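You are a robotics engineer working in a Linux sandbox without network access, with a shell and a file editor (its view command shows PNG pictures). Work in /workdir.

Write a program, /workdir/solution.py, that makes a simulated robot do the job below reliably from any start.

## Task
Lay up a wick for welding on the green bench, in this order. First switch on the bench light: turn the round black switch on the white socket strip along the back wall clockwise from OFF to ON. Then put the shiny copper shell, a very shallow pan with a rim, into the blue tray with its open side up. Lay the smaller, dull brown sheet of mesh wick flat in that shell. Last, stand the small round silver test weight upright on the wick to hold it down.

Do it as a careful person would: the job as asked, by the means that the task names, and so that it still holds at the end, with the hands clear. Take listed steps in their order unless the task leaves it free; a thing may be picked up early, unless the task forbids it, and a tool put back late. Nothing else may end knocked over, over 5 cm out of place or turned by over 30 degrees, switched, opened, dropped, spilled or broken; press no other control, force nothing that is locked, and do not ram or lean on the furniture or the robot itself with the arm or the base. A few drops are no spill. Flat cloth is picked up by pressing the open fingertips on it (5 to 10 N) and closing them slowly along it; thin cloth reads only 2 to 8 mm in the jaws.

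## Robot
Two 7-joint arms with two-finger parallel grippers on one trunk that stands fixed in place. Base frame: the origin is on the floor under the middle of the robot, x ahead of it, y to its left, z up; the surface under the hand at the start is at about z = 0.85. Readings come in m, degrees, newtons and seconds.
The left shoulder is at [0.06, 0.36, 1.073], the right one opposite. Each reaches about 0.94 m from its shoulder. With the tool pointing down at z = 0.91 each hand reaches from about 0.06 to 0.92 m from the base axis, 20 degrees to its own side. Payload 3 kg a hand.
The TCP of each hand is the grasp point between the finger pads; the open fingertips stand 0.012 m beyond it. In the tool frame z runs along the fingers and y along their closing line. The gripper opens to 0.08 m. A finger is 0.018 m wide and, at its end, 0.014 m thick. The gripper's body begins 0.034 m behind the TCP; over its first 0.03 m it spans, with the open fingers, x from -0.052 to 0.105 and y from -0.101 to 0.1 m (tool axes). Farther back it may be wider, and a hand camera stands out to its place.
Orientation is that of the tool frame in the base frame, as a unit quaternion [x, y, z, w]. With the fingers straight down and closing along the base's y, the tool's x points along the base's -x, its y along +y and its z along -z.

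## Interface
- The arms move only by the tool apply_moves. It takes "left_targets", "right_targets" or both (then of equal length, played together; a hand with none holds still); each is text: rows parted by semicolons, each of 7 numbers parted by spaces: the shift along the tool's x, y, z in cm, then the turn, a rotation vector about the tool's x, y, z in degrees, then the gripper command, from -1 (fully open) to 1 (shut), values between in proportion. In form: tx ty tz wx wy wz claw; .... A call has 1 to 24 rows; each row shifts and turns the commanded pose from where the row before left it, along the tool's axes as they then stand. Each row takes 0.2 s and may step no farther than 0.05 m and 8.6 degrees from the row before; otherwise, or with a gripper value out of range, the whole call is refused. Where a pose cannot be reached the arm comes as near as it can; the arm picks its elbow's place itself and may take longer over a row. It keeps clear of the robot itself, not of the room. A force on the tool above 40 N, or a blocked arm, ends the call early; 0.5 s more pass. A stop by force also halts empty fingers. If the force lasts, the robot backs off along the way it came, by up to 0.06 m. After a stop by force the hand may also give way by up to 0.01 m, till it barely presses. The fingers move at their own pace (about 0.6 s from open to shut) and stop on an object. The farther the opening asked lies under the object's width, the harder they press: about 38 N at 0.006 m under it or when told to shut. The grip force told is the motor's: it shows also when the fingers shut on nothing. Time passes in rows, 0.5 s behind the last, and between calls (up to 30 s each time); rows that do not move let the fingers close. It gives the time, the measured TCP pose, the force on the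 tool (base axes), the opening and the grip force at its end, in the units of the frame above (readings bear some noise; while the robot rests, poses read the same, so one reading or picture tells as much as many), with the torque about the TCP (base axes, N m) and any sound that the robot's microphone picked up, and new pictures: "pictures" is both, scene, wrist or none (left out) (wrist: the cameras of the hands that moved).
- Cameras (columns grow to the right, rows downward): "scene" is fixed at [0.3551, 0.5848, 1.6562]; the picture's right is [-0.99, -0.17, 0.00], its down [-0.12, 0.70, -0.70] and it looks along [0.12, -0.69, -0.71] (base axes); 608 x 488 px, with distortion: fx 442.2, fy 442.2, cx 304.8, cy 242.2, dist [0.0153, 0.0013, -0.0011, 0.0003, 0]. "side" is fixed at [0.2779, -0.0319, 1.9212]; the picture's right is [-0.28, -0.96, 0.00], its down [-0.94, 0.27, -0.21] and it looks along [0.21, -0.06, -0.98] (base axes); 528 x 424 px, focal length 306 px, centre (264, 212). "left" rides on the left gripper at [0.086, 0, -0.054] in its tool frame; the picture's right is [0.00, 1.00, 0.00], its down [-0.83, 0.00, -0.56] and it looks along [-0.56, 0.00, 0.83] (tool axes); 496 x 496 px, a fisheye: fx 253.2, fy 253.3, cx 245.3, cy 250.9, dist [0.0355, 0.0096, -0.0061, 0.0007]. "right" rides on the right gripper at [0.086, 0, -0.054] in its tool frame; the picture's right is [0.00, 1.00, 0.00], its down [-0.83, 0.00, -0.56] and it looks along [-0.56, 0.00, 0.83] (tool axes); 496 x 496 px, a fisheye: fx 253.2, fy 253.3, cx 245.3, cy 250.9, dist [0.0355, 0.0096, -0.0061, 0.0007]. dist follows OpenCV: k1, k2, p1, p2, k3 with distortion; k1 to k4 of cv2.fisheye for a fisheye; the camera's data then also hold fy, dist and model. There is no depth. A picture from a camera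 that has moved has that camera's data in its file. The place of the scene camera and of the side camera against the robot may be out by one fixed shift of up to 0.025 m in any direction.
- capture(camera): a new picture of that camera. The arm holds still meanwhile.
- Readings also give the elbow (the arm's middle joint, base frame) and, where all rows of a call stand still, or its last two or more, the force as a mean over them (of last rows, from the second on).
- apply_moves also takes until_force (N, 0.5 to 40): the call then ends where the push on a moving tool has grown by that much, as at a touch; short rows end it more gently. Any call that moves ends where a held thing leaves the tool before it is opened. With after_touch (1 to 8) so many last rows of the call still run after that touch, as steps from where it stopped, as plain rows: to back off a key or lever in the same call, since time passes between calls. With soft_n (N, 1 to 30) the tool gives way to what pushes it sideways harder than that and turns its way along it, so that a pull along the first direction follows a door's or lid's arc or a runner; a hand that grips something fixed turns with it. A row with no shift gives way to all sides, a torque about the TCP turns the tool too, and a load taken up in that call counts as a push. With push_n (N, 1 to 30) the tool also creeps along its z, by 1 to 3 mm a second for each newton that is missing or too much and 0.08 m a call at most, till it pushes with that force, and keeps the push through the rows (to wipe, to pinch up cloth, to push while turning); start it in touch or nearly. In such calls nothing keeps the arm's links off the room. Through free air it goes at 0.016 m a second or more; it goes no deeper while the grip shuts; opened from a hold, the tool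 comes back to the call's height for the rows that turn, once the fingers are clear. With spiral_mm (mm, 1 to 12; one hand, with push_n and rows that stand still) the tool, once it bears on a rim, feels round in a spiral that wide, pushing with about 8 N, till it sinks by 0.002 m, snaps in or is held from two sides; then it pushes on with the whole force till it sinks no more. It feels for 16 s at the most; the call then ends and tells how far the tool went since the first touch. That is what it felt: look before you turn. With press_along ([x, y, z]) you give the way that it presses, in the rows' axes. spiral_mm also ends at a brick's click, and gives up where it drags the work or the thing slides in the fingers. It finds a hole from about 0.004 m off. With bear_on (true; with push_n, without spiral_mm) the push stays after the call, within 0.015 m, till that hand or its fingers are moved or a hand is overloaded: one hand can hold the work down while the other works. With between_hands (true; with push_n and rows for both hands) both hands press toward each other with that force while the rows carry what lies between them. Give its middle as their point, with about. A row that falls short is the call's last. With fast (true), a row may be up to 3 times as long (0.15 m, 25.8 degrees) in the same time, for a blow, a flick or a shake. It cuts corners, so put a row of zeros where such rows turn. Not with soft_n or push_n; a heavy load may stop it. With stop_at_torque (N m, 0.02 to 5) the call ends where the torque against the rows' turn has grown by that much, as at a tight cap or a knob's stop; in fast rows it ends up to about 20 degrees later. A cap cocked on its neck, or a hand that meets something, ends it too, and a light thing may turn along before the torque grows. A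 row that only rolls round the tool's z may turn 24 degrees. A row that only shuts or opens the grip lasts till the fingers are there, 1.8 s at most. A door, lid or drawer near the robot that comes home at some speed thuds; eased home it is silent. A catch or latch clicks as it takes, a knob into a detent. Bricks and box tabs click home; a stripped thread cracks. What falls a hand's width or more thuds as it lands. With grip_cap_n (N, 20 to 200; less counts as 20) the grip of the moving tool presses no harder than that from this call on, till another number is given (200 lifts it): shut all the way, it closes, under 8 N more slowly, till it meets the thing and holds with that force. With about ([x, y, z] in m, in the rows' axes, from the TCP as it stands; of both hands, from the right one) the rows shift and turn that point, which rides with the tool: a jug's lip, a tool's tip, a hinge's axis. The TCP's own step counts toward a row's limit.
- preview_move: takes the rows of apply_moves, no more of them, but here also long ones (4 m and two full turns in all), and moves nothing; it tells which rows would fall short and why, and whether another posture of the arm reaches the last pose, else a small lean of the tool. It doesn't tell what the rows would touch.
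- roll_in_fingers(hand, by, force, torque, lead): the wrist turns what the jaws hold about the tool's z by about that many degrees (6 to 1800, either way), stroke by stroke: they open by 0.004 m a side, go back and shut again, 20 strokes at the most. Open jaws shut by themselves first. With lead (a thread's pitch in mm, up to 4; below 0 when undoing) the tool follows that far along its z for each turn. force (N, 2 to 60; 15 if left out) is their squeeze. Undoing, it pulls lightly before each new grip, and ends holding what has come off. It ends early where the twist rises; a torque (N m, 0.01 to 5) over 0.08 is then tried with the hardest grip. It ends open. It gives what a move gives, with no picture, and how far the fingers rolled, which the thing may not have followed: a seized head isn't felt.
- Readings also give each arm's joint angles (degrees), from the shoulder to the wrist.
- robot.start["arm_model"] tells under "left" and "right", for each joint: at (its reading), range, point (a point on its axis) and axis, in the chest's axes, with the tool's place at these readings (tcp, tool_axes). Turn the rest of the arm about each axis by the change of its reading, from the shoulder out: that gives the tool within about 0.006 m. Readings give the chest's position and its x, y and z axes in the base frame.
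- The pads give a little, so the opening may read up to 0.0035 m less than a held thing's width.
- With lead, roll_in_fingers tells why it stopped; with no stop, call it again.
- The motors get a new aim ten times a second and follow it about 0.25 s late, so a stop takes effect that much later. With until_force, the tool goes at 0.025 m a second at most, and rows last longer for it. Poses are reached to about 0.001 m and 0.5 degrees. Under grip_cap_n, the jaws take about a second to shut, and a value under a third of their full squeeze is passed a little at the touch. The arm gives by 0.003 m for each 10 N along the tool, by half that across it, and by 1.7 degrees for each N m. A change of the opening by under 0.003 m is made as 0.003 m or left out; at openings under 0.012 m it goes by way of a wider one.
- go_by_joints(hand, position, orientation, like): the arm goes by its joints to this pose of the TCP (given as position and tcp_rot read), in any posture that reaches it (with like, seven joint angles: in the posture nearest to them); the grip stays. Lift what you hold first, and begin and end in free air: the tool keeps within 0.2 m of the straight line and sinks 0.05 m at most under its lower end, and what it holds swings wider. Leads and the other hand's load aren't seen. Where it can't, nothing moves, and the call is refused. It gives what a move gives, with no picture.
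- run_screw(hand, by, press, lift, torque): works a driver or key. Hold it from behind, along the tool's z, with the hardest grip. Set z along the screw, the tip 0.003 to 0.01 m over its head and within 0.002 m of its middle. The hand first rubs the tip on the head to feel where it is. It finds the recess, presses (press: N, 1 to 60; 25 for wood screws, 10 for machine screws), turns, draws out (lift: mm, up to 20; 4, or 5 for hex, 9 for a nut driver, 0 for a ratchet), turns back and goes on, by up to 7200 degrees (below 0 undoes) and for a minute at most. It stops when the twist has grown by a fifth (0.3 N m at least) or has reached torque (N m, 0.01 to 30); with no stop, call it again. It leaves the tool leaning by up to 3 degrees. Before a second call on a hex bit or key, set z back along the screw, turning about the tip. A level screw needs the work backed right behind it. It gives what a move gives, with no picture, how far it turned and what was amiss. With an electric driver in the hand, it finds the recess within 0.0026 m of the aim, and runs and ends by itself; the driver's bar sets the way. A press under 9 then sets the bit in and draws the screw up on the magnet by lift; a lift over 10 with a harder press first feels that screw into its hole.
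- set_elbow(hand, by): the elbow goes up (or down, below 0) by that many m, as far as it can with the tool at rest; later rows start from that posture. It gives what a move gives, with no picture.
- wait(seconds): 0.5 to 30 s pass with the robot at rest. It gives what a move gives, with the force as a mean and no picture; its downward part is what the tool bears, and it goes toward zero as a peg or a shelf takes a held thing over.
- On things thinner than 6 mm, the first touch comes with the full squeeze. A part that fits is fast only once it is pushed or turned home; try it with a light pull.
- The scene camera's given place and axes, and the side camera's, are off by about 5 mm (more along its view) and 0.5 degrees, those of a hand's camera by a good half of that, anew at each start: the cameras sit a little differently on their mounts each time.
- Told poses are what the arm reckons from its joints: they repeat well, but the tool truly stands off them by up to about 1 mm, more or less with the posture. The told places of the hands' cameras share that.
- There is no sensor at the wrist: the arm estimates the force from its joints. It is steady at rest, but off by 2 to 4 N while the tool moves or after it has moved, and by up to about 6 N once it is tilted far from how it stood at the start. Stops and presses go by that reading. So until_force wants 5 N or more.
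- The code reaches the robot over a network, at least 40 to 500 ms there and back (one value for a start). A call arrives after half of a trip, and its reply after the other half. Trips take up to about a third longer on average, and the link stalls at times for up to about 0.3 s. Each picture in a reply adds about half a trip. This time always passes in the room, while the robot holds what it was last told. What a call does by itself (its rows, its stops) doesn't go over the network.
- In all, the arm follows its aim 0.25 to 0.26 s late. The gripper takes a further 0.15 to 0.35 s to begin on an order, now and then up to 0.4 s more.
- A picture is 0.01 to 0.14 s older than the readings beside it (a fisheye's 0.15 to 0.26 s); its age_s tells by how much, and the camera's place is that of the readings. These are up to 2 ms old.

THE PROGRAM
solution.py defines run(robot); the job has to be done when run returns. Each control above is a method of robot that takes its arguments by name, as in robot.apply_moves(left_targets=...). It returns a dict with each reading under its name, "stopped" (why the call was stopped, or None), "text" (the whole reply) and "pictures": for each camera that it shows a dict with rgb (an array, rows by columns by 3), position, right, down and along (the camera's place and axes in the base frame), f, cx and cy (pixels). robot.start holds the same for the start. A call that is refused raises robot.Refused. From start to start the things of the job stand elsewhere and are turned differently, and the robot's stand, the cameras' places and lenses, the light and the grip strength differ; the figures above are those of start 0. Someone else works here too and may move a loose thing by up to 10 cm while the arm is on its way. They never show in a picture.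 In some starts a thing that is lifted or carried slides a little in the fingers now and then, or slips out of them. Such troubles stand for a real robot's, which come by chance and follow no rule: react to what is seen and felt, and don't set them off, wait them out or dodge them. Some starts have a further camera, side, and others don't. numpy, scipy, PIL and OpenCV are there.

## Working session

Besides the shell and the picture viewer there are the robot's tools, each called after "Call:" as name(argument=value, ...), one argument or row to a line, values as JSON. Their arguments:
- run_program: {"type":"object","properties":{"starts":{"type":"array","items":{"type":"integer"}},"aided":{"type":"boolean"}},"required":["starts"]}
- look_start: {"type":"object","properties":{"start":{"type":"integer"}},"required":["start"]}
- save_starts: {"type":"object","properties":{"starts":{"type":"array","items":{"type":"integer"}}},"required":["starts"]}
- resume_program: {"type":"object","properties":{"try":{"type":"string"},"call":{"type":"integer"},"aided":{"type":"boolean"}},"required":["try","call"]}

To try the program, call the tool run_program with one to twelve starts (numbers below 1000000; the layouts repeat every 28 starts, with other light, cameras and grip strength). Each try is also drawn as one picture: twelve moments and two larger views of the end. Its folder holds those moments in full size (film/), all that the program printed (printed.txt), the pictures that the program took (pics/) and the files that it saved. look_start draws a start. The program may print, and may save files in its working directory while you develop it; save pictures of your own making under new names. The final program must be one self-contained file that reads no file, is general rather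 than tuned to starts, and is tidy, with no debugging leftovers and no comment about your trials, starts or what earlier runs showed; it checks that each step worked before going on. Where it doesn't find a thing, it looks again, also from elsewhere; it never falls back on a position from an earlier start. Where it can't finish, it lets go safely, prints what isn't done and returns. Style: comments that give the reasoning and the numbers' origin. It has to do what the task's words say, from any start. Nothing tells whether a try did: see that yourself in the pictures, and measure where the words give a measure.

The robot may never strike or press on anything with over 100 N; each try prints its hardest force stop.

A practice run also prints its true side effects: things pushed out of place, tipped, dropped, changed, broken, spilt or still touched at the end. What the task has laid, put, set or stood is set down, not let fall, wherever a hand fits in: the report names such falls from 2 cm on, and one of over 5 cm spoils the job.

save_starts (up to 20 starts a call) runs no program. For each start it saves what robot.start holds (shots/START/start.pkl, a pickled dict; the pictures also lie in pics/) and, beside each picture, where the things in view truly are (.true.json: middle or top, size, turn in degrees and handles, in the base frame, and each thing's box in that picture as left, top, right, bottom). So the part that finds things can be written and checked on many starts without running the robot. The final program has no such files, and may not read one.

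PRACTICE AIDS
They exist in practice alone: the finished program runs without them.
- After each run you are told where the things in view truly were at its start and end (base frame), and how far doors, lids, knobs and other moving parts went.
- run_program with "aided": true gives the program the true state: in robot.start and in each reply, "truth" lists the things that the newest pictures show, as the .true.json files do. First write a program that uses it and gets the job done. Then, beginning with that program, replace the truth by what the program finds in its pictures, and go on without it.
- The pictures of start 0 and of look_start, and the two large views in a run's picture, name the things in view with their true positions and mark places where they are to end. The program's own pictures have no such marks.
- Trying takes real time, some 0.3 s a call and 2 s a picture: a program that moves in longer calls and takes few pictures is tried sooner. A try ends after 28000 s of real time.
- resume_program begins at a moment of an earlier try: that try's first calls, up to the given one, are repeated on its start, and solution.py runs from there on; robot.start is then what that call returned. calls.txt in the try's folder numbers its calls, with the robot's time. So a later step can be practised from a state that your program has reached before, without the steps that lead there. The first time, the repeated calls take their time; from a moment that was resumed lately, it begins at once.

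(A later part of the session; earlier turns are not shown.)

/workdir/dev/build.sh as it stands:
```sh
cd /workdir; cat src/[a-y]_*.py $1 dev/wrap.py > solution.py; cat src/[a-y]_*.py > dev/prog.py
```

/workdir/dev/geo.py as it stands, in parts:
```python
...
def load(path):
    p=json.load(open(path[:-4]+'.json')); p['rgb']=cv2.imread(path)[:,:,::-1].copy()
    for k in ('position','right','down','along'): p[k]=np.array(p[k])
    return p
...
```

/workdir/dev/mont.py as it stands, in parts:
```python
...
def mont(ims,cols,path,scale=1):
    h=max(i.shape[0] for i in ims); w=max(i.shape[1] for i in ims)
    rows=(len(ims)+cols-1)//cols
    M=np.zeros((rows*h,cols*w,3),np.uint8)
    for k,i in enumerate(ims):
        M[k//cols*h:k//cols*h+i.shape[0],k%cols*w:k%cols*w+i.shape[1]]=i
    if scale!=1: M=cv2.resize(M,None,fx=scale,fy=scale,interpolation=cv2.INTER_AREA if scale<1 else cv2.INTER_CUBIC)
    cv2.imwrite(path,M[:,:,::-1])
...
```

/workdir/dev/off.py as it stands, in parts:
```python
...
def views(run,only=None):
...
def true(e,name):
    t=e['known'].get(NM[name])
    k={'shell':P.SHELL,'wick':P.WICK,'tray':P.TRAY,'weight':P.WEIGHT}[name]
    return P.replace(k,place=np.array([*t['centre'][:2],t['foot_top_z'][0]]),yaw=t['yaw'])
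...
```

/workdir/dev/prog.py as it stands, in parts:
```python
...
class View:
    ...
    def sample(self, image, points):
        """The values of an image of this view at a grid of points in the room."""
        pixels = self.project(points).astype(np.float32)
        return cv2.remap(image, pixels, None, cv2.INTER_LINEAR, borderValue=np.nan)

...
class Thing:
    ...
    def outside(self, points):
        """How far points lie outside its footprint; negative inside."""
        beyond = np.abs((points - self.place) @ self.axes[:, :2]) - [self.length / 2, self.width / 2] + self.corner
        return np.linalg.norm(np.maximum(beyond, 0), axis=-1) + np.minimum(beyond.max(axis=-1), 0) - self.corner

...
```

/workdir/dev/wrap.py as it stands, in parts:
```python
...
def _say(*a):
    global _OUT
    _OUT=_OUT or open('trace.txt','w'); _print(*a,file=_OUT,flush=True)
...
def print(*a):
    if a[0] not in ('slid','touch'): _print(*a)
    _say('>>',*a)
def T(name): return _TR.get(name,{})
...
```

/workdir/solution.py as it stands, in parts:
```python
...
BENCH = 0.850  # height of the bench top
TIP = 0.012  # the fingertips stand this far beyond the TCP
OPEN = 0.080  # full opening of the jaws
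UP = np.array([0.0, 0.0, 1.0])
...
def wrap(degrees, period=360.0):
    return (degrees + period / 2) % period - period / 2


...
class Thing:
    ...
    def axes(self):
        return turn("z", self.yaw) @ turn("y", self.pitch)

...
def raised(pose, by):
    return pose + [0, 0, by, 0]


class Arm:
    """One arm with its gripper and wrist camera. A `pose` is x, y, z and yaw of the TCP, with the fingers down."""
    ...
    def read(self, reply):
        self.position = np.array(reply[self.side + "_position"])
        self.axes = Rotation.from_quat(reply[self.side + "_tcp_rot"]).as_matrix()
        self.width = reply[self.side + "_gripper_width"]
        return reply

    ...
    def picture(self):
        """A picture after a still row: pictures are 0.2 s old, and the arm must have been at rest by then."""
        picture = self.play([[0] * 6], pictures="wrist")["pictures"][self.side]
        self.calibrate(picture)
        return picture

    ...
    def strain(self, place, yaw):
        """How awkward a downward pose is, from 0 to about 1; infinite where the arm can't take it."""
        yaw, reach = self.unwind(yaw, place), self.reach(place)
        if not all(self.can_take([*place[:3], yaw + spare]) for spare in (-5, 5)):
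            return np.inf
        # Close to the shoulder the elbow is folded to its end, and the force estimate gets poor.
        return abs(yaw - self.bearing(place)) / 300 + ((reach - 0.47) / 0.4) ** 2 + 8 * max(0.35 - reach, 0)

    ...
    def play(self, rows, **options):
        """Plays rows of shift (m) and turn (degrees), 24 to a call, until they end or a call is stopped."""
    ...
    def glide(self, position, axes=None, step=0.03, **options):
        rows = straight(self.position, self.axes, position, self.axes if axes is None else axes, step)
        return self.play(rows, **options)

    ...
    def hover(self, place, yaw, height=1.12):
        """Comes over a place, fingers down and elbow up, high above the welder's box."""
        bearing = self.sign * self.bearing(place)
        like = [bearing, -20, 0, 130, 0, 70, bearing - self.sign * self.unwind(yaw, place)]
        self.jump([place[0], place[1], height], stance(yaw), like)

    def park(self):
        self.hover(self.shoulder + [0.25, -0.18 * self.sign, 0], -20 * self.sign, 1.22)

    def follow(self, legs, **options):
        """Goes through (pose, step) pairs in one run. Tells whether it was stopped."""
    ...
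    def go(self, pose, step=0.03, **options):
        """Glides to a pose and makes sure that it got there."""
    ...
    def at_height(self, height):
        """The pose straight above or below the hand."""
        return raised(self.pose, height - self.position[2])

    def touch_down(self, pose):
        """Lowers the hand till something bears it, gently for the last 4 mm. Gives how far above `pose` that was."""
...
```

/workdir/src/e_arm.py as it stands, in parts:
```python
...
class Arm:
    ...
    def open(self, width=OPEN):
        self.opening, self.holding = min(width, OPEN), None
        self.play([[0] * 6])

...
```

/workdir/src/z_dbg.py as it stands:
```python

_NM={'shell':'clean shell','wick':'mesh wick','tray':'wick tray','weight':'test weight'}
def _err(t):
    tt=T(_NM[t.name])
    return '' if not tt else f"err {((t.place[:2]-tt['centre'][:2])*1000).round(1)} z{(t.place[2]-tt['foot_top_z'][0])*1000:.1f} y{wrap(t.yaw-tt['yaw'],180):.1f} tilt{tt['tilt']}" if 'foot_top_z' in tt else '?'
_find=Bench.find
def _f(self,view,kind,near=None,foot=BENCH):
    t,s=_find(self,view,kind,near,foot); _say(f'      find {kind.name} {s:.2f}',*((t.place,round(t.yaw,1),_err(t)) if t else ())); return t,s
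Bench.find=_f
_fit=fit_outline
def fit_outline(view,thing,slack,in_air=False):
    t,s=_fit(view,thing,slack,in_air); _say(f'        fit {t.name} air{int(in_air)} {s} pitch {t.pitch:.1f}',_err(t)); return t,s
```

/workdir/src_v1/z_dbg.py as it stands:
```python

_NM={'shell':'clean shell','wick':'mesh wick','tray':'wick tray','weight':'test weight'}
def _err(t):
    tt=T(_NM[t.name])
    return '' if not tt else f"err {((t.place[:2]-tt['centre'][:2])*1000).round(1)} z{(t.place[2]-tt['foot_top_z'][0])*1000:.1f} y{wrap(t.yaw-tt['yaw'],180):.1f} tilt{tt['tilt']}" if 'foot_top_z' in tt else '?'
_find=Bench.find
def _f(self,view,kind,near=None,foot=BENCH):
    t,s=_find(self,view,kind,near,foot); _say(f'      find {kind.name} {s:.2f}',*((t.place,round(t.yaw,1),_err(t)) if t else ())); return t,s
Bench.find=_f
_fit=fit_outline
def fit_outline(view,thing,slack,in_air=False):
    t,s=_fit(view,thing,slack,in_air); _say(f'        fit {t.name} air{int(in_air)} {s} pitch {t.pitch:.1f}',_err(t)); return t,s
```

```bash
cd /workdir && cat > dev/t40.py <<'E'
import glob,collections,numpy as np,sys
R=[]
for d in sorted(glob.glob(sys.argv[1])):
    rows=[]
    for l in open(d+'/trace.txt'):
        if 'RES' in l:
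            w=l[l.index('RES'):].split(); rows.append((w[1],*map(float,w[2:])))
        if 'SUNK' in l: print(d,'sunk after',len(rows),'last:',rows[-3:])
    print(d,len(rows),'ok',sum(r[1] for r in rows),'stop',sum(r[2] for r in rows), 'first stop',[i for i,r in enumerate(rows) if r[2]][:6])
    if 'start13' in d: 
        k=[i for i,r in enumerate(rows) if r[2]]; rows=rows[:k[2]] if len(k)>2 else rows
    R+=rows
for m in sorted(set(r[0] for r in R)):
    q=[r for r in R if r[0]==m]; print(m,len(q),'ok',sum(r[1] for r in q),'stop',sum(r[2] for r in q))
a=np.array([r[1:] for r in R])
for lo,hi in ((0,.05),(.05,.1),(.1,.15),(.15,.2),(.2,.3),(.3,2)):
    s=(abs(a[:,3])>=lo)&(abs(a[:,3])<hi); print('tilt',lo,hi,s.sum(),'ok',a[s,0].sum(),'stop',a[s,1].sum())
for z in sorted(set(a[:,2])):
    s=a[:,2]==z; print('z',z,s.sum(),'ok',a[s,0].sum(),'stop',a[s,1].sum())
E
python3 dev/t40.py 'runs/018_start*'
```

```text
runs/018_start13 132 ok 86.0 stop 4.0 first stop [17, 22, 82, 95]
runs/018_start15 sunk after 94 last: [('K', 1.0, 0.0, 0.6, -0.15, -0.06, 2.4, 55.1, 0.6), ('L', 1.0, 0.0, 0.2, -0.08, -0.21, 0.1, 55.1, 0.2), ('M', 0.0, 0.0, 0.5, 0.26, 0.02, 1.0, 44.1, 0.5)]
runs/018_start15 94 ok 76.0 stop 16.0 first stop [1, 2, 6, 8, 12, 13]
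runs/018_start18 sunk after 131 last: [('L', 1.0, 0.0, 0.4, -0.01, 0.16, 0.6, 55.2, 0.5), ('M', 1.0, 0.0, 0.6, 0.24, 0.1, 2.5, 55.2, 0.6), ('N', 0.0, 0.0, 0.7, -0.32, -0.03, 2.3, 44.1, 0.6)]
runs/018_start18 131 ok 114.0 stop 6.0 first stop [8, 22, 75, 76, 82, 109]
runs/018_start20 132 ok 112.0 stop 7.0 first stop [4, 7, 70, 89, 94, 101]
runs/018_start4 132 ok 116.0 stop 8.0 first stop [0, 3, 13, 32, 34, 43]
A 96 ok 84.0 stop 8.0
K 96 ok 83.0 stop 7.0
L 96 ok 85.0 stop 5.0
M 96 ok 84.0 stop 4.0
N 94 ok 79.0 stop 8.0
O 93 ok 79.0 stop 7.0
tilt 0 0.05 231 ok 221.0 stop 1.0
tilt 0.05 0.1 118 ok 111.0 stop 2.0
tilt 0.1 0.15 76 ok 74.0 stop 2.0
tilt 0.15 0.2 65 ok 57.0 stop 8.0
tilt 0.2 0.3 54 ok 28.0 stop 16.0
tilt 0.3 2 27 ok 3.0 stop 10.0
z -0.1 2 ok 2.0 stop 0.0
z 0.0 18 ok 16.0 stop 0.0
z 0.1 66 ok 65.0 stop 1.0
z 0.2 88 ok 85.0 stop 1.0
z 0.3 126 ok 109.0 stop 9.0
z 0.4 111 ok 104.0 stop 4.0
z 0.5 91 ok 71.0 stop 10.0
z 0.6 51 ok 33.0 stop 10.0
z 0.7 16 ok 9.0 stop 3.0
z 0.8 1 ok 0.0 stop 1.0
z 0.9 1 ok 0.0 stop 0.0
```

```bash
cd /workdir && cat > dev/t41.py <<'E'
import glob,collections,numpy as np,sys
R=[]
for d in sorted(glob.glob(sys.argv[1])):
    rows=[]
    for l in open(d+'/trace.txt'):
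        if 'RES' in l:
            w=l[l.index('RES'):].split(); rows.append((w[1],*map(float,w[2:])))
    print(d[-7:],''.join('S' if r[2] else '.' if r[1] else 'x' for r in rows))
    print('  low-tilt failures:',[(i,r[0],*r[2:]) for i,r in enumerate(rows) if (r[2] or not r[1]) and abs(r[4])<0.15][:7])
    print('  tilt sd %.2f mean %.2f | ty sd %.2f mean %.2f'%(np.std([r[4] for r in rows]),np.mean([r[4] for r in rows]),np.std([r[5] for r in rows]),np.mean([r[5] for r in rows])))
E
python3 dev/t41.py 'runs/018_start*'; sed -n 1,14p runs/018_start15/calls.txt | cut -c1-260
```

```text
start13 ................xS...xS............x........x.....................................S..x..x......Sxxxxxxxxxxxxxxxxxxxxxxxxxxxxxxxxxxxx
  low-tilt failures: [(21, 'M', 0.0, 0.3, 0.09, -0.07, 1.2, 44.2, 1.7), (82, 'N', 1.0, 0.2, -0.07, -0.09, 0.9, 43.9, 1.9), (100, 'N', 0.0, 13.2, -0.02, 0.16, 2.0, 43.7, 13.2), (101, 'O', 0.0, 12.2, 0.12, 0.34, 1.0, 52.8, 12.3), (102, 'A', 0.0, 13.0, 0.03, 0.41, 1.0, 43.7, 12.5), (112, 'N', 0.0, 11.8, 0.03, 0.83, 0.6, 43.9, 12.0), (113, 'O', 0.0, 15.4, 0.0, -0.0, 1.2, 53.0, 15.1)]
  tilt sd 0.20 mean -0.01 | ty sd 0.24 mean 0.07
start15 .SS...S.S...SS................S.....S..........S......S....x...S..SS...S...S........S........x
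  low-tilt failures: [(30, 'A', 1.0, 0.5, 0.02, -0.26, 1.0, 43.5, 1.8), (47, 'O', 1.0, 0.5, -0.11, 0.04, -0.5, 51.3, 1.5), (54, 'A', 1.0, 0.6, -0.13, 0.3, -1.1, 44.4, 1.7)]
  tilt sd 0.15 mean -0.01 | ty sd 0.17 mean 0.00
start18 .x......S............xS...x...x.........................x.................xSS..x..S.........x.x..............S.................x..x
  low-tilt failures: [(22, 'N', 1.0, 0.3, -0.08, -0.09, -0.1, 44.4, 1.5), (56, 'L', 0.0, 0.5, 0.01, -0.16, 0.8, 45.9, 1.6), (74, 'L', 0.0, 0.4, -0.01, 0.16, 1.6, 44.4, 1.6), (79, 'K', 0.0, 0.2, 0.0, 0.0, 0.2, 0.0, 1.5), (92, 'L', 0.0, 0.5, -0.09, 0.07, 2.6, 43.5, 1.7)]
  tilt sd 0.13 mean -0.01 | ty sd 0.16 mean -0.01
start20 ....S..S...x...............x.......x......x..........x..x.x...........S........x.........S....S.....xS.........x.x.....x.........x.S
  low-tilt failures: [(11, 'O', 0.0, 0.5, -0.02, -0.26, 0.3, 50.8, 1.7), (58, 'N', 0.0, 0.0, -0.02, -0.26, -2.0, 43.7, 1.6), (79, 'K', 0.0, 0.3, -0.09, 0.21, 0.7, 0.0, 1.5), (100, 'N', 0.0, 0.3, 0.04, -0.11, -1.3, 45.7, 1.4), (111, 'M', 0.0, 0.2, 0.04, -0.11, -0.4, 43.7, 1.5), (129, 'M', 0.0, 0.3, -0.04, 0.11, 0.3, 43.4, 1.5)]
  tilt sd 0.13 mean -0.01 | ty sd 0.16 mean -0.02
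_start4 Sx.S.........S..x...............S.S........S..................S...x..x..x.....................x..x.....................S...x........
  low-tilt failures: [(3, 'M', 1.0, 0.1, 0.07, -0.09, 1.3, 43.6, 1.5), (16, 'N', 0.0, 0.3, -0.07, 0.09, 1.7, 43.7, 1.5), (72, 'A', 0.0, 0.5, -0.01, -0.16, -1.9, 44.2, 1.3), (123, 'M', 0.0, 0.0, 0.09, 0.24, 0.3, 44.6, 1.5)]
  tilt sd 0.12 mean -0.01 | ty sd 0.16 mean 0.00
1 2.2 s go_by_joints
2 3.0 s apply_moves
3 5.3 s go_by_joints
4 6.1 s apply_moves
5 8.6 s go_by_joints
6 10.1 s go_by_joints
7 12.3 s apply_moves
8 13.0 s apply_moves
9 14.2 s apply_moves
10 17.1 s apply_moves
11 17.8 s apply_moves
12 19.6 s apply_moves
13 20.6 s apply_moves
14 21.7 s apply_moves
```

```bash
cd /workdir && cat > dev/x_grip4.py <<'E'

def run(robot):
    global _VERB
    _VERB=False
    arms=[Arm(robot,'left'),Arm(robot,'right')]
    for a in arms: a.hover([0.38,-a.sign*0.2],0); a.picture()
    t=T('mesh wick'); p=np.array(t['centre']); p[2]=BENCH+TIP
    _,arm,yaw=min(((a.strain(p,y),a,y) for a in arms for y in (t['yaw'],t['yaw']+180)),key=lambda w:w[0])
    arms[arm is arms[0]].park(); arm.hover(p,yaw); arm.opening=0.07; yaw=arm.yaw
    arm.go(np.append(p+[0,0,0.04],yaw)); arm.picture()
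    rng=np.random.default_rng(1)
    def steps(ws,**kw):
        lines=[f"0 0 0 0 0 0 {1-2*w/OPEN:.4f}" for w in ws]
        arm.opening=ws[-1]
        return arm.read(robot.apply_moves(**{arm.side+'_targets':'; '.join(lines)},**kw))
    M=[0.0554,0.0550,0.0546,0.0542]
    p0=p.copy()
    for n in range(88):
        m=M[n%4]
        arm.opening=0.07
        t=T('mesh wick'); p[:2]=t['centre'][:2]; yaw+=wrap(t['yaw']-yaw,180)
        if t['centre'][2]<0.85: _say('SUNK',n); break
        pose=np.append(p,yaw)
        arm.follow([(arm.at_height(0.872),0.03),(pose+[*rng.normal(size=2)*0.004,0.025,rng.normal()*4],0.03),(raised(pose,0.008),0.02)])
        if np.linalg.norm(np.array(T('mesh wick')['centre'][:2])-p[:2])>0.003: continue
        arm.touch_down(pose+[*rng.normal(size=2)*0.0007,0,rng.normal()*0.7])
        r=arm.play([[0]*6])
        s0=bool(r['stopped']); z0=arm.position[2]; tilt=np.degrees(arm.axes[2,:2]); fz=r[arm.side+'_ft_force'][2]
        r=steps([m],grip_cap_n=20)
        w1,g1,z1=arm.width,r[arm.side+'_gripper_force'],arm.position[2]
        r2=arm.glide(arm.position+0.010*UP,step=0.005)
        ok=T('mesh wick')['centre'][2]>0.856
        _say('RES',m,int(ok),int(bool(r['stopped']) or s0),f"{z0*1000-862:.1f} {tilt[1]:.2f} {tilt[0]:.2f} {fz} {w1*1000:.1f} {z1*1000-862:.1f} {g1} {arm.width*1000:.1f} {r2[arm.side+'_gripper_force']}")
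        if ok: arm.touch_down(np.append(p0,yaw))
        arm.open(0.07)
E
cat src/[a-y]_*.py dev/x_grip4.py dev/wrap.py > solution.py; ls runs/018_start15 | head; tail -5 runs/018_start15/printed.txt | cut -c1-300
```

```text
calls.txt
film
film.png
log.pkl
pics
printed.txt
solution.py
trace.txt
```

Call:
run_program(
  starts=[15,18,20],
  aided=true,
)

```text
start 15: the program ran to its end; ended at 888 s after 584 calls; force stops 4, the hardest at 40 N; side effects: none; picture: runs/019_start15/film.png
truly, at the start (base frame, m): wick bench light switch middle [0.929, -0.02, 1.05], turned to 0.0 degrees (shut 0.0, open 90.0); clean shell middle [0.277, -0.155, 0.852], turned 100.0 degrees; wick tray top [0.487, 0.16, 0.854], turned 167.0 degrees; mesh wick middle [0.329, -0.054, 0.851], turned 44.0 degrees; test weight middle [0.323, 0.024, 0.872], turned 168.0 degrees; spot welder lever middle [0.673, -0.501, 1.172], turned to -0.0 degrees (shut 0.0, open 75.0); spot welder ram middle [0.635, -0.45, 1.049], slid to -0.0 (shut 0.0, open 0.04); spot welder power switch middle [0.548, -0.22, 0.91], turned to 0.0 degrees (shut 0.0, open 90.0); wick tray middle [0.487, 0.16, 0.864], turned 167.0 degrees
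truly, at the end (base frame, m): wick bench light switch middle [0.929, -0.02, 1.05], turned to 0.0 degrees (shut 0.0, open 90.0); clean shell middle [0.277, -0.155, 0.852], turned 100.0 degrees; wick tray top [0.487, 0.16, 0.854], turned 167.0 degrees; mesh wick middle [0.33, -0.054, 0.851], turned 37.0 degrees; test weight middle [0.323, 0.024, 0.872], turned 168.0 degrees; wick bench shells drawer middle [0.437, 0.024, 0.638], slid to 0.0 (shut 0.0, open 0.384); wick tray middle [0.487, 0.16, 0.864], turned 167.0 degrees; spot welder power switch middle [0.548, -0.22, 0.91], turned to 0.0 degrees (shut 0.0, open 90.0); contact thermometer middle [0.375, 0.764, 0.862], turned 70.0 degrees; wick bench powder drawer middle [0.437, 0.024, 0.44], slid to 0.0 (shut 0.0, open 0.384)
truly, parts that move: wick bench light switch turns from 0 (shut) to 90 (open) degrees: 0 at the start, 0 to 0 on the way, 0 at the end; spot welder lever turns from 0 (shut) to 75 (open) degrees: -0 at the start, -0 to -0 on the way, -0 at the end; spot welder ram slides from 0 (shut) to 40 (open) mm: -0 at the start, -0 to -0 on the way, -0 at the end; spot welder power switch turns from 0 (shut) to 90 (open) degrees: 0 at the start, 0 to 0 on the way, 0 at the end; wick bench shells drawer slides from 0 (shut) to 384 (open) mm: 0 at the start, 0 to 0 on the way, 0 at the end; wick bench powder drawer slides from 0 (shut) to 384 (open) mm: 0 at the start, 0 to 0 on the way, 0 at the end

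start 18: the program ran to its end; ended at 814 s after 466 calls; force stops 0; side effects: none; picture: runs/019_start18/film.png
truly, at the start (base frame, m): wick bench light switch middle [0.929, -0.07, 1.05], turned to 0.0 degrees (shut 0.0, open 90.0); clean shell middle [0.342, -0.387, 0.852], turned -129.0 degrees; wick tray top [0.469, 0.029, 0.854], turned 115.0 degrees; mesh wick middle [0.357, -0.218, 0.851], turned -98.0 degrees; test weight middle [0.304, 0.139, 0.872], turned 173.0 degrees; spot welder ram middle [0.635, -0.5, 1.049], slid to -0.0 (shut 0.0, open 0.04); spot welder power switch middle [0.548, -0.27, 0.91], turned to 0.0 degrees (shut 0.0, open 90.0); spot welder lever middle [0.673, -0.551, 1.172], turned to -0.0 degrees (shut 0.0, open 75.0); powder can middle [0.765, -0.369, 1.574], turned -92.0 degrees; wick tray middle [0.469, 0.029, 0.864], turned 115.0 degrees
truly, at the end (base frame, m): wick bench light switch middle [0.929, -0.07, 1.05], turned to 0.0 degrees (shut 0.0, open 90.0); clean shell middle [0.342, -0.387, 0.852], turned -129.0 degrees; wick tray top [0.469, 0.029, 0.854], turned 115.0 degrees; mesh wick middle [0.358, -0.221, 0.847], turned -102.0 degrees; test weight middle [0.304, 0.139, 0.872], turned 173.0 degrees; spot welder power switch middle [0.548, -0.27, 0.91], turned to 0.0 degrees (shut 0.0, open 90.0); wick tray middle [0.469, 0.029, 0.864], turned 115.0 degrees; wick bench shells drawer middle [0.437, -0.026, 0.638], slid to 0.0 (shut 0.0, open 0.384); spot welder lever middle [0.673, -0.551, 1.172], turned to -0.0 degrees (shut 0.0, open 75.0); spot welder ram middle [0.635, -0.5, 1.049], slid to -0.0 (shut 0.0, open 0.04); hand brush middle [0.29, -0.861, 0.889], turned 90.0 degrees
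truly, parts that move: wick bench light switch turns from 0 (shut) to 90 (open) degrees: 0 at the start, 0 to 0 on the way, 0 at the end; spot welder ram slides from 0 (shut) to 40 (open) mm: -0 at the start, -0 to -0 on the way, -0 at the end; spot welder power switch turns from 0 (shut) to 90 (open) degrees: 0 at the start, 0 to 0 on the way, 0 at the end; spot welder lever turns from 0 (shut) to 75 (open) degrees: -0 at the start, -0 to -0 on the way, -0 at the end; wick bench shells drawer slides from 0 (shut) to 384 (open) mm: 0 at the start, 0 to 0 on the way, 0 at the end

start 20: the program ran to its end; ended at 1129 s after 606 calls; force stops 0; side effects: none; picture: runs/019_start20/film.png
truly, at the start (base frame, m): wick bench light switch middle [0.929, -0.07, 1.05], turned to 0.0 degrees (shut 0.0, open 90.0); clean shell middle [0.343, -0.42, 0.852], turned 67.0 degrees; wick tray top [0.5, -0.049, 0.855], turned -80.0 degrees; mesh wick middle [0.324, -0.175, 0.851], turned 134.0 degrees; test weight middle [0.391, 0.186, 0.872], turned 91.0 degrees; spot welder ram middle [0.635, -0.5, 1.049], slid to -0.0 (shut 0.0, open 0.04); spot welder power switch middle [0.548, -0.27, 0.91], turned to 0.0 degrees (shut 0.0, open 90.0); spot welder lever middle [0.674, -0.551, 1.172], turned to -0.0 degrees (shut 0.0, open 75.0); wick tray middle [0.5, -0.049, 0.865], turned -80.0 degrees
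truly, at the end (base frame, m): wick bench light switch middle [0.929, -0.07, 1.05], turned to 0.0 degrees (shut 0.0, open 90.0); clean shell middle [0.343, -0.42, 0.852], turned 67.0 degrees; wick tray top [0.5, -0.049, 0.855], turned -80.0 degrees; mesh wick middle [0.324, -0.176, 0.851], turned 133.0 degrees; test weight middle [0.391, 0.186, 0.872], turned 91.0 degrees; wick tray middle [0.5, -0.049, 0.865], turned -80.0 degrees; spot welder power switch middle [0.548, -0.27, 0.91], turned to 0.0 degrees (shut 0.0, open 90.0); wick bench shells drawer middle [0.437, -0.026, 0.638], slid to 0.0 (shut 0.0, open 0.384); spot welder lever middle [0.674, -0.551, 1.172], turned to -0.0 degrees (shut 0.0, open 75.0); spot welder ram middle [0.635, -0.5, 1.049], slid to -0.0 (shut 0.0, open 0.04); hand brush middle [0.29, -0.861, 0.889], turned 90.0 degrees
truly, parts that move: wick bench light switch turns from 0 (shut) to 90 (open) degrees: 0 at the start, 0 to 0 on the way, 0 at the end; spot welder ram slides from 0 (shut) to 40 (open) mm: -0 at the start, -0 to -0 on the way, -0 at the end; spot welder power switch turns from 0 (shut) to 90 (open) degrees: 0 at the start, 0 to 0 on the way, 0 at the end; spot welder lever turns from 0 (shut) to 75 (open) degrees: -0 at the start, -0 to -0 on the way, -0 at the end; wick bench shells drawer slides from 0 (shut) to 384 (open) mm: 0 at the start, 0 to 0 on the way, 0 at the end
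```

```bash
cd /workdir && cat > dev/t42.py <<'E'
import glob,collections,numpy as np,sys
R=[]
for d in sorted(glob.glob(sys.argv[1])):
    rows=[]
    for l in open(d+'/trace.txt'):
        if 'RES' in l:
            w=l[l.index('RES'):].split(); rows.append(tuple(map(float,w[1:])))
        if 'SUNK' in l: print('sunk',rows[-2:])
    print(d[-7:],''.join('S' if r[2] else '.' if r[1] else 'x' for r in rows)); R+=rows
a=np.array(R)
for m in sorted(set(a[:,0])):
    q=a[a[:,0]==m]; k=q[:,1]>0
    print(m,len(q),'ok',k.sum(),'stop',q[:,2].sum(),'| ok: w %.2f..%.2f g %.1f..%.1f'%(q[k,7].min(),q[k,7].max(),q[k,9].min(),q[k,9].max()) if k.any() else '', 'g med',np.median(q[k,9]))
    for r in q[~k][:8]: print('     ',r[2:].tolist())
E
python3 dev/t42.py 'runs/019_start*'
```

```text
start15 .x..xxSx.x..xS...x...xx..S.S.xSx.x..xx.S.x.S.S...xS..x.S.SS.xSSS.S...xS..x.Sxx...x...S..
sunk [(0.0542, 1.0, 0.0, 0.4, -0.02, 0.16, 1.6, 55.2, 0.4, 16.8, 55.2, 16.9), (0.0554, 0.0, 0.0, 0.4, 0.09, -0.07, 2.1, 55.2, 1.4, 41.6, 55.5, 0.1)]
start18 xx...x...x...x...x...x...xx.SxS.xxx..x.SxS...x...x...x...x...x...x..x
start20 .Sx..S...S...S...S.x.x..xSx..Sx..S......xx...S...S...x.x.S..xS...S......xS...x...S...x..
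0.0542 61 ok 50 stop 7.0 | ok: w 55.10..55.20 g 15.8..20.2 g med 17.35
      [0.0, 0.4, 0.04, 0.11, 0.2, 55.1, 0.6, 16.8, 51.3, 0.1]
      [1.0, 0.5, -0.22, 0.07, 1.7, 51.3, 1.9, 0.1, 54.5, 0.2]
      [0.0, 0.8, -0.4, -0.1, 0.9, 51.6, 1.9, 0.0, 54.8, 0.2]
      [1.0, 0.4, 0.36, -0.0, 1.0, 54.5, 1.7, 0.0, 54.5, 0.0]
      [1.0, 0.5, -0.11, -0.33, 0.5, 51.3, 1.6, 0.0, 54.2, 0.1]
      [1.0, 0.6, 0.18, -0.18, 0.5, 54.2, 1.8, 1.6, 54.5, 0.0]
      [1.0, 0.6, 0.33, -0.11, 2.8, 51.3, 1.6, 0.0, 54.5, 0.1]
      [1.0, 0.4, -0.04, -0.11, 2.1, 51.6, 1.7, 0.1, 54.5, 0.0]
0.0546 61 ok 48 stop 7.0 | ok: w 55.10..55.40 g 14.9..18.4 g med 16.9
      [1.0, 0.8, -0.3, -0.12, 0.5, 51.3, 1.5, 0.2, 54.5, 0.1]
      [0.0, 0.5, -0.18, 0.18, 0.8, 55.1, 0.5, 16.3, 54.2, 0.8]
      [1.0, 0.7, -0.29, 0.22, 2.2, 54.5, 1.8, 0.0, 54.8, 0.2]
      [1.0, 0.7, -0.29, -0.15, 0.7, 54.8, 1.4, 0.1, 54.8, 0.1]
      [1.0, 0.3, 0.04, -0.25, 0.1, 54.8, 2.0, 0.1, 54.8, 0.2]
      [1.0, 0.7, -0.25, -0.04, 1.9, 54.5, 1.6, 0.1, 54.5, 0.1]
      [1.0, 0.6, -0.15, -0.07, 0.2, 54.8, 1.8, 0.0, 54.8, 0.1]
      [0.0, 0.4, 0.07, 0.09, 1.8, 54.6, 1.6, 0.7, 54.6, 0.0]
0.055 61 ok 16 stop 23.0 | ok: w 54.60..56.30 g 0.0..42.3 g med 35.2
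      [0.0, 0.7, 0.07, 0.47, -0.2, 54.8, 0.7, 41.2, 54.8, 41.7]
      [0.0, 0.4, -0.15, -0.06, 0.0, 55.4, 0.4, 11.2, 54.8, 41.1]
      [0.0, 0.5, -0.11, 0.04, 0.5, 55.4, 0.5, 11.4, 54.8, 41.2]
      [1.0, 0.4, -0.13, -0.32, -0.8, 54.8, 1.9, 3.7, 55.7, 0.0]
      [0.0, 0.6, -0.26, -0.02, 1.8, 55.1, 0.7, 42.2, 55.4, 0.1]
      [0.0, 0.6, 0.04, 0.11, 1.5, 55.4, 0.5, 12.4, 54.8, 42.0]
      [0.0, 0.4, 0.04, 0.11, 0.2, 55.4, 0.4, 26.2, 54.8, 41.2]
      [0.0, 0.2, 0.04, 0.11, -0.4, 54.8, 0.2, 41.1, 54.8, 40.8]
0.0554 62 ok 48 stop 1.0 | ok: w 54.70..56.00 g 1.2..33.6 g med 2.7
      [0.0, 0.5, -0.19, -0.17, -1.4, 55.7, 0.5, 3.0, 55.1, 0.2]
      [0.0, 0.5, -0.26, -0.02, 0.3, 55.7, 0.6, 3.2, 55.1, 0.0]
      [0.0, 0.5, 0.36, -0.01, 1.0, 55.7, 0.5, 3.3, 55.1, 0.0]
      [0.0, 0.5, -0.33, 0.11, 1.3, 55.7, 0.5, 2.8, 55.1, 0.0]
      [0.0, 0.4, 0.15, 0.07, 0.4, 58.0, 0.4, 0.1, 54.8, 0.0]
      [0.0, 0.4, 0.09, -0.08, 1.5, 55.8, 0.5, 3.4, 54.9, 0.0]
      [1.0, 0.8, -0.37, -0.43, 1.6, 55.2, 1.4, 0.4, 54.9, 0.1]
      [0.0, 0.5, -0.31, -0.19, 2.1, 55.8, 0.8, 2.8, 55.2, 0.1]
```

```bash
cd /workdir && sh dev/build.sh src/z_dbg.py; cat dev/t24.py; cat dev/x_slide.py; cat dev/log.py dev/mont.py
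```

```text
from off import *
import glob
ims=[]
for run in sorted(glob.glob(sys.argv[1])):
  n=0; last=None
  for e,a,v in views(run):
    if 'mesh wick' not in e['known']: continue
    w=true(e,'wick'); s=true(e,'shell')
    if not(0.856<w.place[2]<0.859 and np.linalg.norm(w.place[:2]-s.place[:2])<0.03) or a.position[2]>1.0 or a.width<0.05: continue
    if last is not None and np.linalg.norm(last-v.origin)<0.02: continue
    last=v.origin
    if n>=4: break
    n+=1
    x,y=np.meshgrid(np.arange(-0.06,0.06,0.00027),np.arange(-0.05,0.05,0.00027))
    g=w.place+np.stack([x,-y,0*x+0.001],-1)@s.axes.T
    im=np.uint8(np.nan_to_num(v.sample(v.rgb,g))); cv2.putText(im,f"{run[-8:]} {e['i']} {((w.place-s.place)@s.axes*1000).round(1)}",(3,14),0,0.45,(255,255,0),1); ims.append(im)
mont(ims,4,'/workdir/dev/m.png',1)

def _tt(name,kind):
    t=T(name); return replace(kind,place=np.array([*t['centre'][:2],t['foot_top_z'][0]]),yaw=t['yaw'])
def run(robot):
    arms = [Arm(robot, "left"), Arm(robot, "right")]
    bench = Bench(switch_on(arms)); bench.survey(arms, KINDS.values()); job = Job(arms, bench)
    for kind in (SHELL,WICK):
        for _ in range(3):
            try: job.move(kind)
            except Trouble as t: print(t)
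            job.review(kind)
            if bench.in_place(kind): break
    arm=job.arm; rng=np.random.default_rng(int(abs(arm.position[0])*1e6))
    def rel():
        s,w=_tt('clean shell',SHELL),_tt('mesh wick',WICK)
        return s,w,f"{((w.place-s.place)@s.axes*1000).round(1)} y{wrap(w.yaw-s.yaw,180):.0f} t{T('mesh wick')['tilt']} shell {(s.place[:2]*1000).round()} {s.yaw}"
    if rel()[1].place[2]<0.853: return
    for size in (0.004,0.008,0.015,0.002,0.03,0.006,0.05,0.0):
        s,w,txt=rel(); yaw=arm.yaw+wrap(w.yaw-arm.yaw,180)
        a=rng.uniform(0,6.28); d=np.array([np.cos(a),0.6*np.sin(a),0])*size; dyaw=rng.uniform(-1,1)*min(size*700,15)
        arm.opening=0.016
        start=np.array([*w.place[:2],TRAY_FLOOR+0.0048+TIP,yaw]); arm.go(raised(start,0.03))
        h=arm.touch_down(start)
        end=np.append(s.place[:2]+(s.axes@d)[:2],[arm.position[2],yaw+wrap(s.yaw+dyaw-w.yaw,180)])
        st=arm.follow([(end,0.004)],push_n=4)
        arm.opening=OPEN; arm.glide(arm.position+0.01*UP,step=0.005)
        over=np.array([*s.place[:2],0.905,arm.yaw+wrap(s.yaw-arm.yaw,180)])
        arm.go(arm.at_height(0.905)); arm.go(job.stand_back(over,hand_points(OPEN))); arm.picture()
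        arm.go(job.stand_back(raised(over,0.03),hand_points(OPEN))); arm.picture()
        arm.go(raised(over,0.03)); arm.picture()
        _say('RES want',(d[:2]*1000).round(1),round(dyaw),'h',round(h*1000,1),'got',rel()[2],st or '')
import pickle,glob,json,cv2,numpy as np,os
def pics(run):
    """yields (entry, side, picture dict) for the wrist pictures that the program took"""
    L=pickle.load(open(run+'/log.pkl','rb')); out=[]
    last={}
    for e in L:
        for k,v in last.items(): e.setdefault(k,v)
        last={k:v for k,v in e.items() if k.startswith(('left_','right_'))}
    for side in ('left','right'):
        fs=sorted(glob.glob(f'{run}/pics/*_{side}.png')); es=[(i,e) for i,e in enumerate(L) if side in e['pics']]
        if len(fs)!=len(es): es=es[len(es)-len(fs):]
        for f,(i,e) in zip(fs,es):
            p=json.load(open(f[:-4]+'.json')); p['rgb']=cv2.imread(f)[:,:,::-1].copy(); p['file']=f; e['i']=i; out.append((i,side,e,p))
    return [o[1:] for o in sorted(out,key=lambda o:o[:2])]
import sys,pickle,cv2,numpy as np
def mont(ims,cols,path,scale=1):
    h=max(i.shape[0] for i in ims); w=max(i.shape[1] for i in ims)
    rows=(len(ims)+cols-1)//cols
    M=np.zeros((rows*h,cols*w,3),np.uint8)
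    for k,i in enumerate(ims):
        M[k//cols*h:k//cols*h+i.shape[0],k%cols*w:k%cols*w+i.shape[1]]=i
    if scale!=1: M=cv2.resize(M,None,fx=scale,fy=scale,interpolation=cv2.INTER_AREA if scale<1 else cv2.INTER_CUBIC)
    cv2.imwrite(path,M[:,:,::-1])
if __name__=='__main__':
    cam=sys.argv[1]; a,b=int(sys.argv[2]),int(sys.argv[3])
    ims=[]
    for s in range(a,b):
        d=pickle.load(open(f'shots/{s}/start.pkl','rb'))
        im=d['pictures'][cam]['rgb'].copy()
        cv2.putText(im,str(s),(5,25),0,0.9,(255,255,0),2)
        ims.append(im)
    mont(ims,4,f'dev/m_{cam}.png',float(sys.argv[4]) if len(sys.argv)>4 else 1)
```

```bash
cd /workdir/dev && cat > mkds.py <<'E'
from off import *
import glob,pickle
D=[]
for run in sorted(glob.glob('../runs/017_start*')+glob.glob('../runs/015_start*')+glob.glob('../runs/012_start*')+glob.glob('../runs/011_start*')):
  try:
    for e,a,v in views(run):
      if 'mesh wick' not in e['known'] or 'clean shell' not in e['known'] or a.position[2]>1.05 or a.width<0.075 or a.position[2]<0.895: continue
      w=true(e,'wick'); s=true(e,'shell'); t=true(e,'tray')
      if t.outside(s.place)>0 or np.linalg.norm(a.position[:2]-s.place[:2])>0.09: continue
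      on=np.linalg.norm(w.place[:2]-s.place[:2])<0.08
      v.maps={k:m.astype(np.float16) for k,m in v.maps.items()}; v.rgb=v.rgb.astype(np.uint8); v.red=v.red.astype(np.float16)
      D.append(dict(run=run[8:],i=e['i'],v=v,w=w,s=s,t=t,on=on,z=a.position[2],back=np.linalg.norm(a.position[:2]-s.place[:2]),tilt=e['known']['mesh wick']['tilt']))
  except Exception as ex: print(run,repr(ex)[:80])
pickle.dump(D,open('ds.pkl','wb'))
import collections
print(len(D),collections.Counter((d['run'][:3],bool(d['on'])) for d in D))
E
python3 mkds.py
cat > ds.py <<'E'
from off import *
import pickle
D=pickle.load(open('/workdir/dev/ds.pkl','rb'))
for d in D:
    v=d['v']; v.maps={k:m.astype(np.float32) for k,m in v.maps.items()}; v.rgb=v.rgb.astype(np.float32); v.red=v.red.astype(np.float32)
def crop(d,step=0.0003,hx=0.06,hy=0.05,img=None):
    x,y=np.meshgrid(np.arange(-hx,hx,step),np.arange(-hy,hy,step)); s=d['s']
    g=s.place+np.stack([x,-y,0*x+0.0048],-1)@s.axes.T
    return np.nan_to_num(d['v'].sample(d['v'].rgb if img is None else img,g))
E
cat > t43.py <<'E'
from ds import *
ims=[]
for run in sorted(set(d['run'] for d in D if d['run'].startswith('017')))[:7]:
    q=[d for d in D if d['run']==run and d['on'] and 0.003<np.linalg.norm(d['w'].place[:2]-d['s'].place[:2])<0.012][:3]
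    for d in q:
        im=np.uint8(crop(d)); cv2.putText(im,f"{run[-7:]} z{d['z']:.3f} b{d['back']:.2f} {((d['w'].place-d['s'].place)@d['s'].axes*1000).round()[:2]}",(3,14),0,0.5,(255,255,0),1); ims.append(im)
mont(ims,6,'m.png',0.8)
E
python3 t43.py
```

```text
218 Counter({('017', True): 175, ('015', False): 25, ('017', False): 7, ('011', False): 3, ('012', False): 3, ('015', True): 3, ('011', True): 1, ('012', True): 1})
```

View /workdir/dev/m.png

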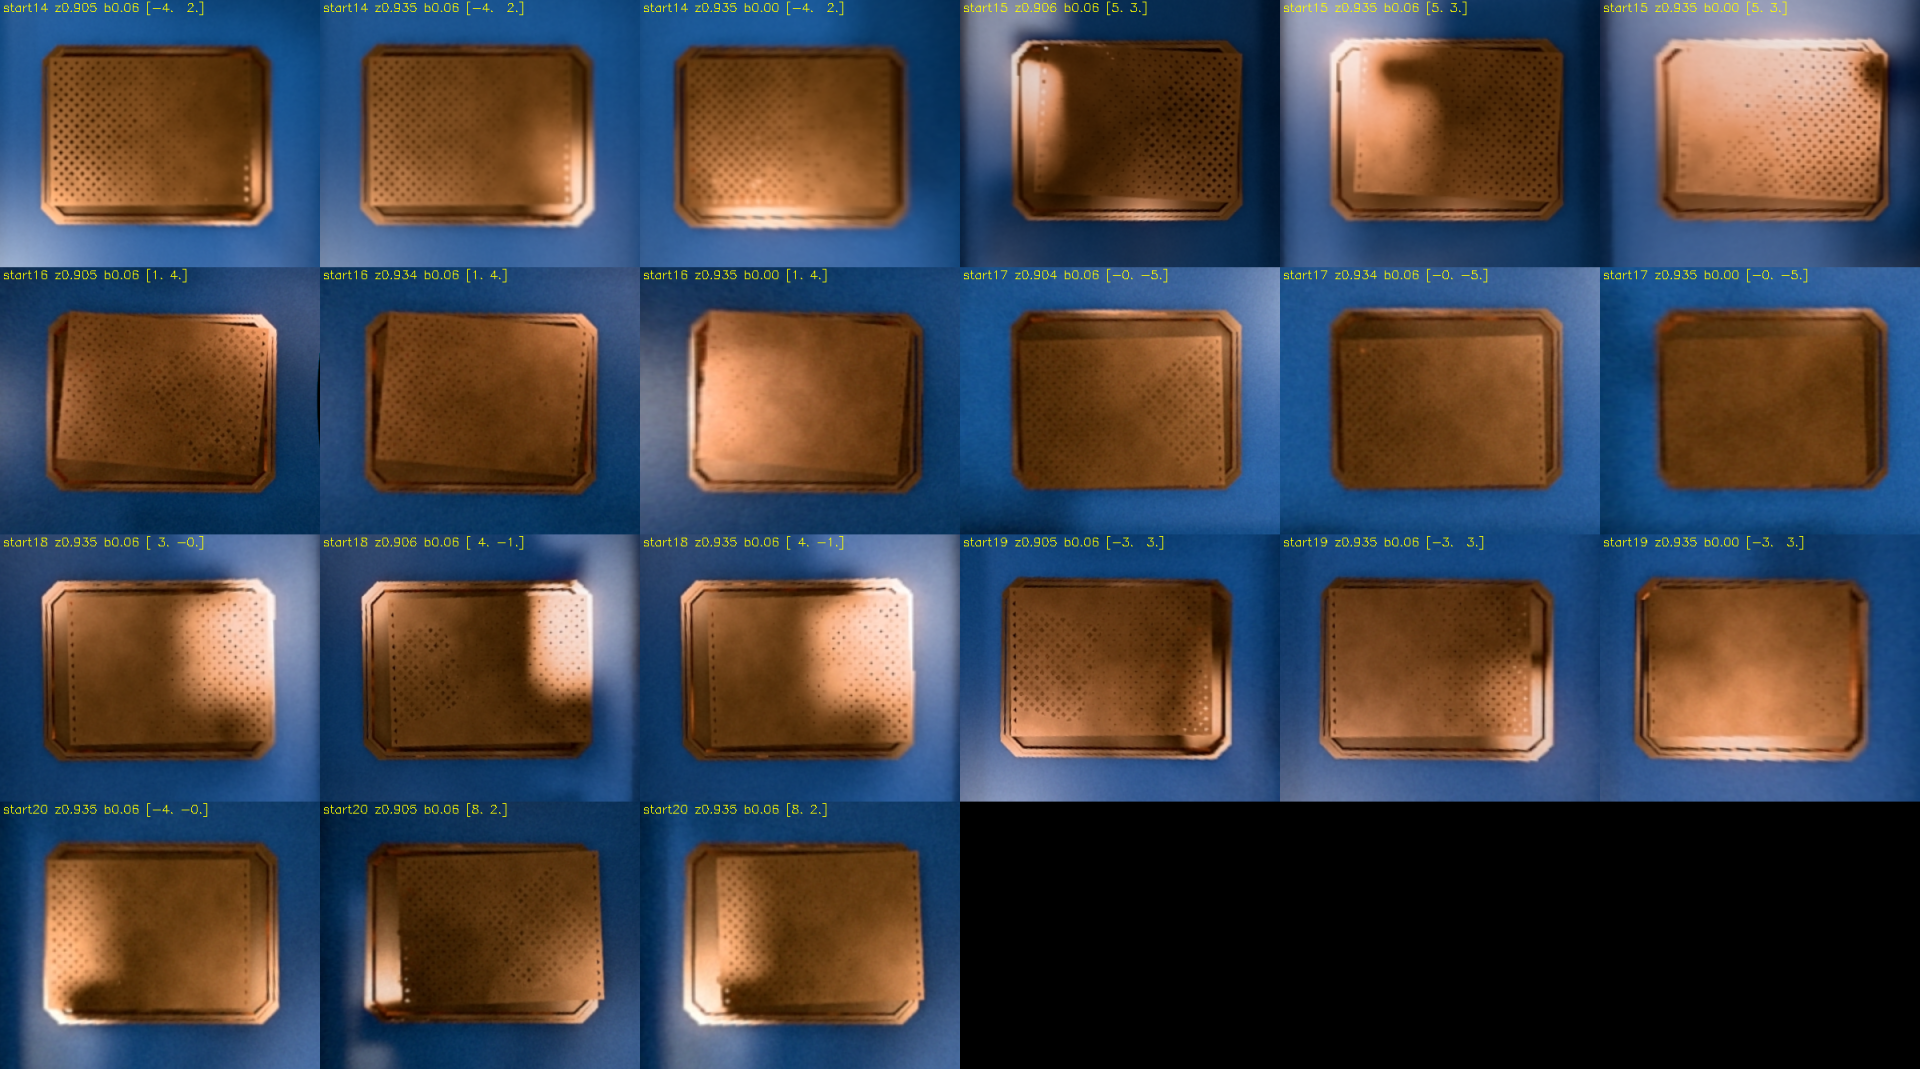

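```bash
cd /workdir/dev && cat > t44.py <<'E'
from ds import *
ims=[]; seen=set()
for d in D:
    if not d['on'] and d['run'] not in seen and len(ims)<12:
        seen.add(d['run'])
        im=np.uint8(crop(d)); cv2.putText(im,f"{d['run']} z{d['z']:.3f} b{d['back']:.2f}",(3,14),0,0.5,(255,255,0),1); ims.append(im)
mont(ims,6,'m.png',0.7)
E
python3 t44.py
```

```text
(no output)
```

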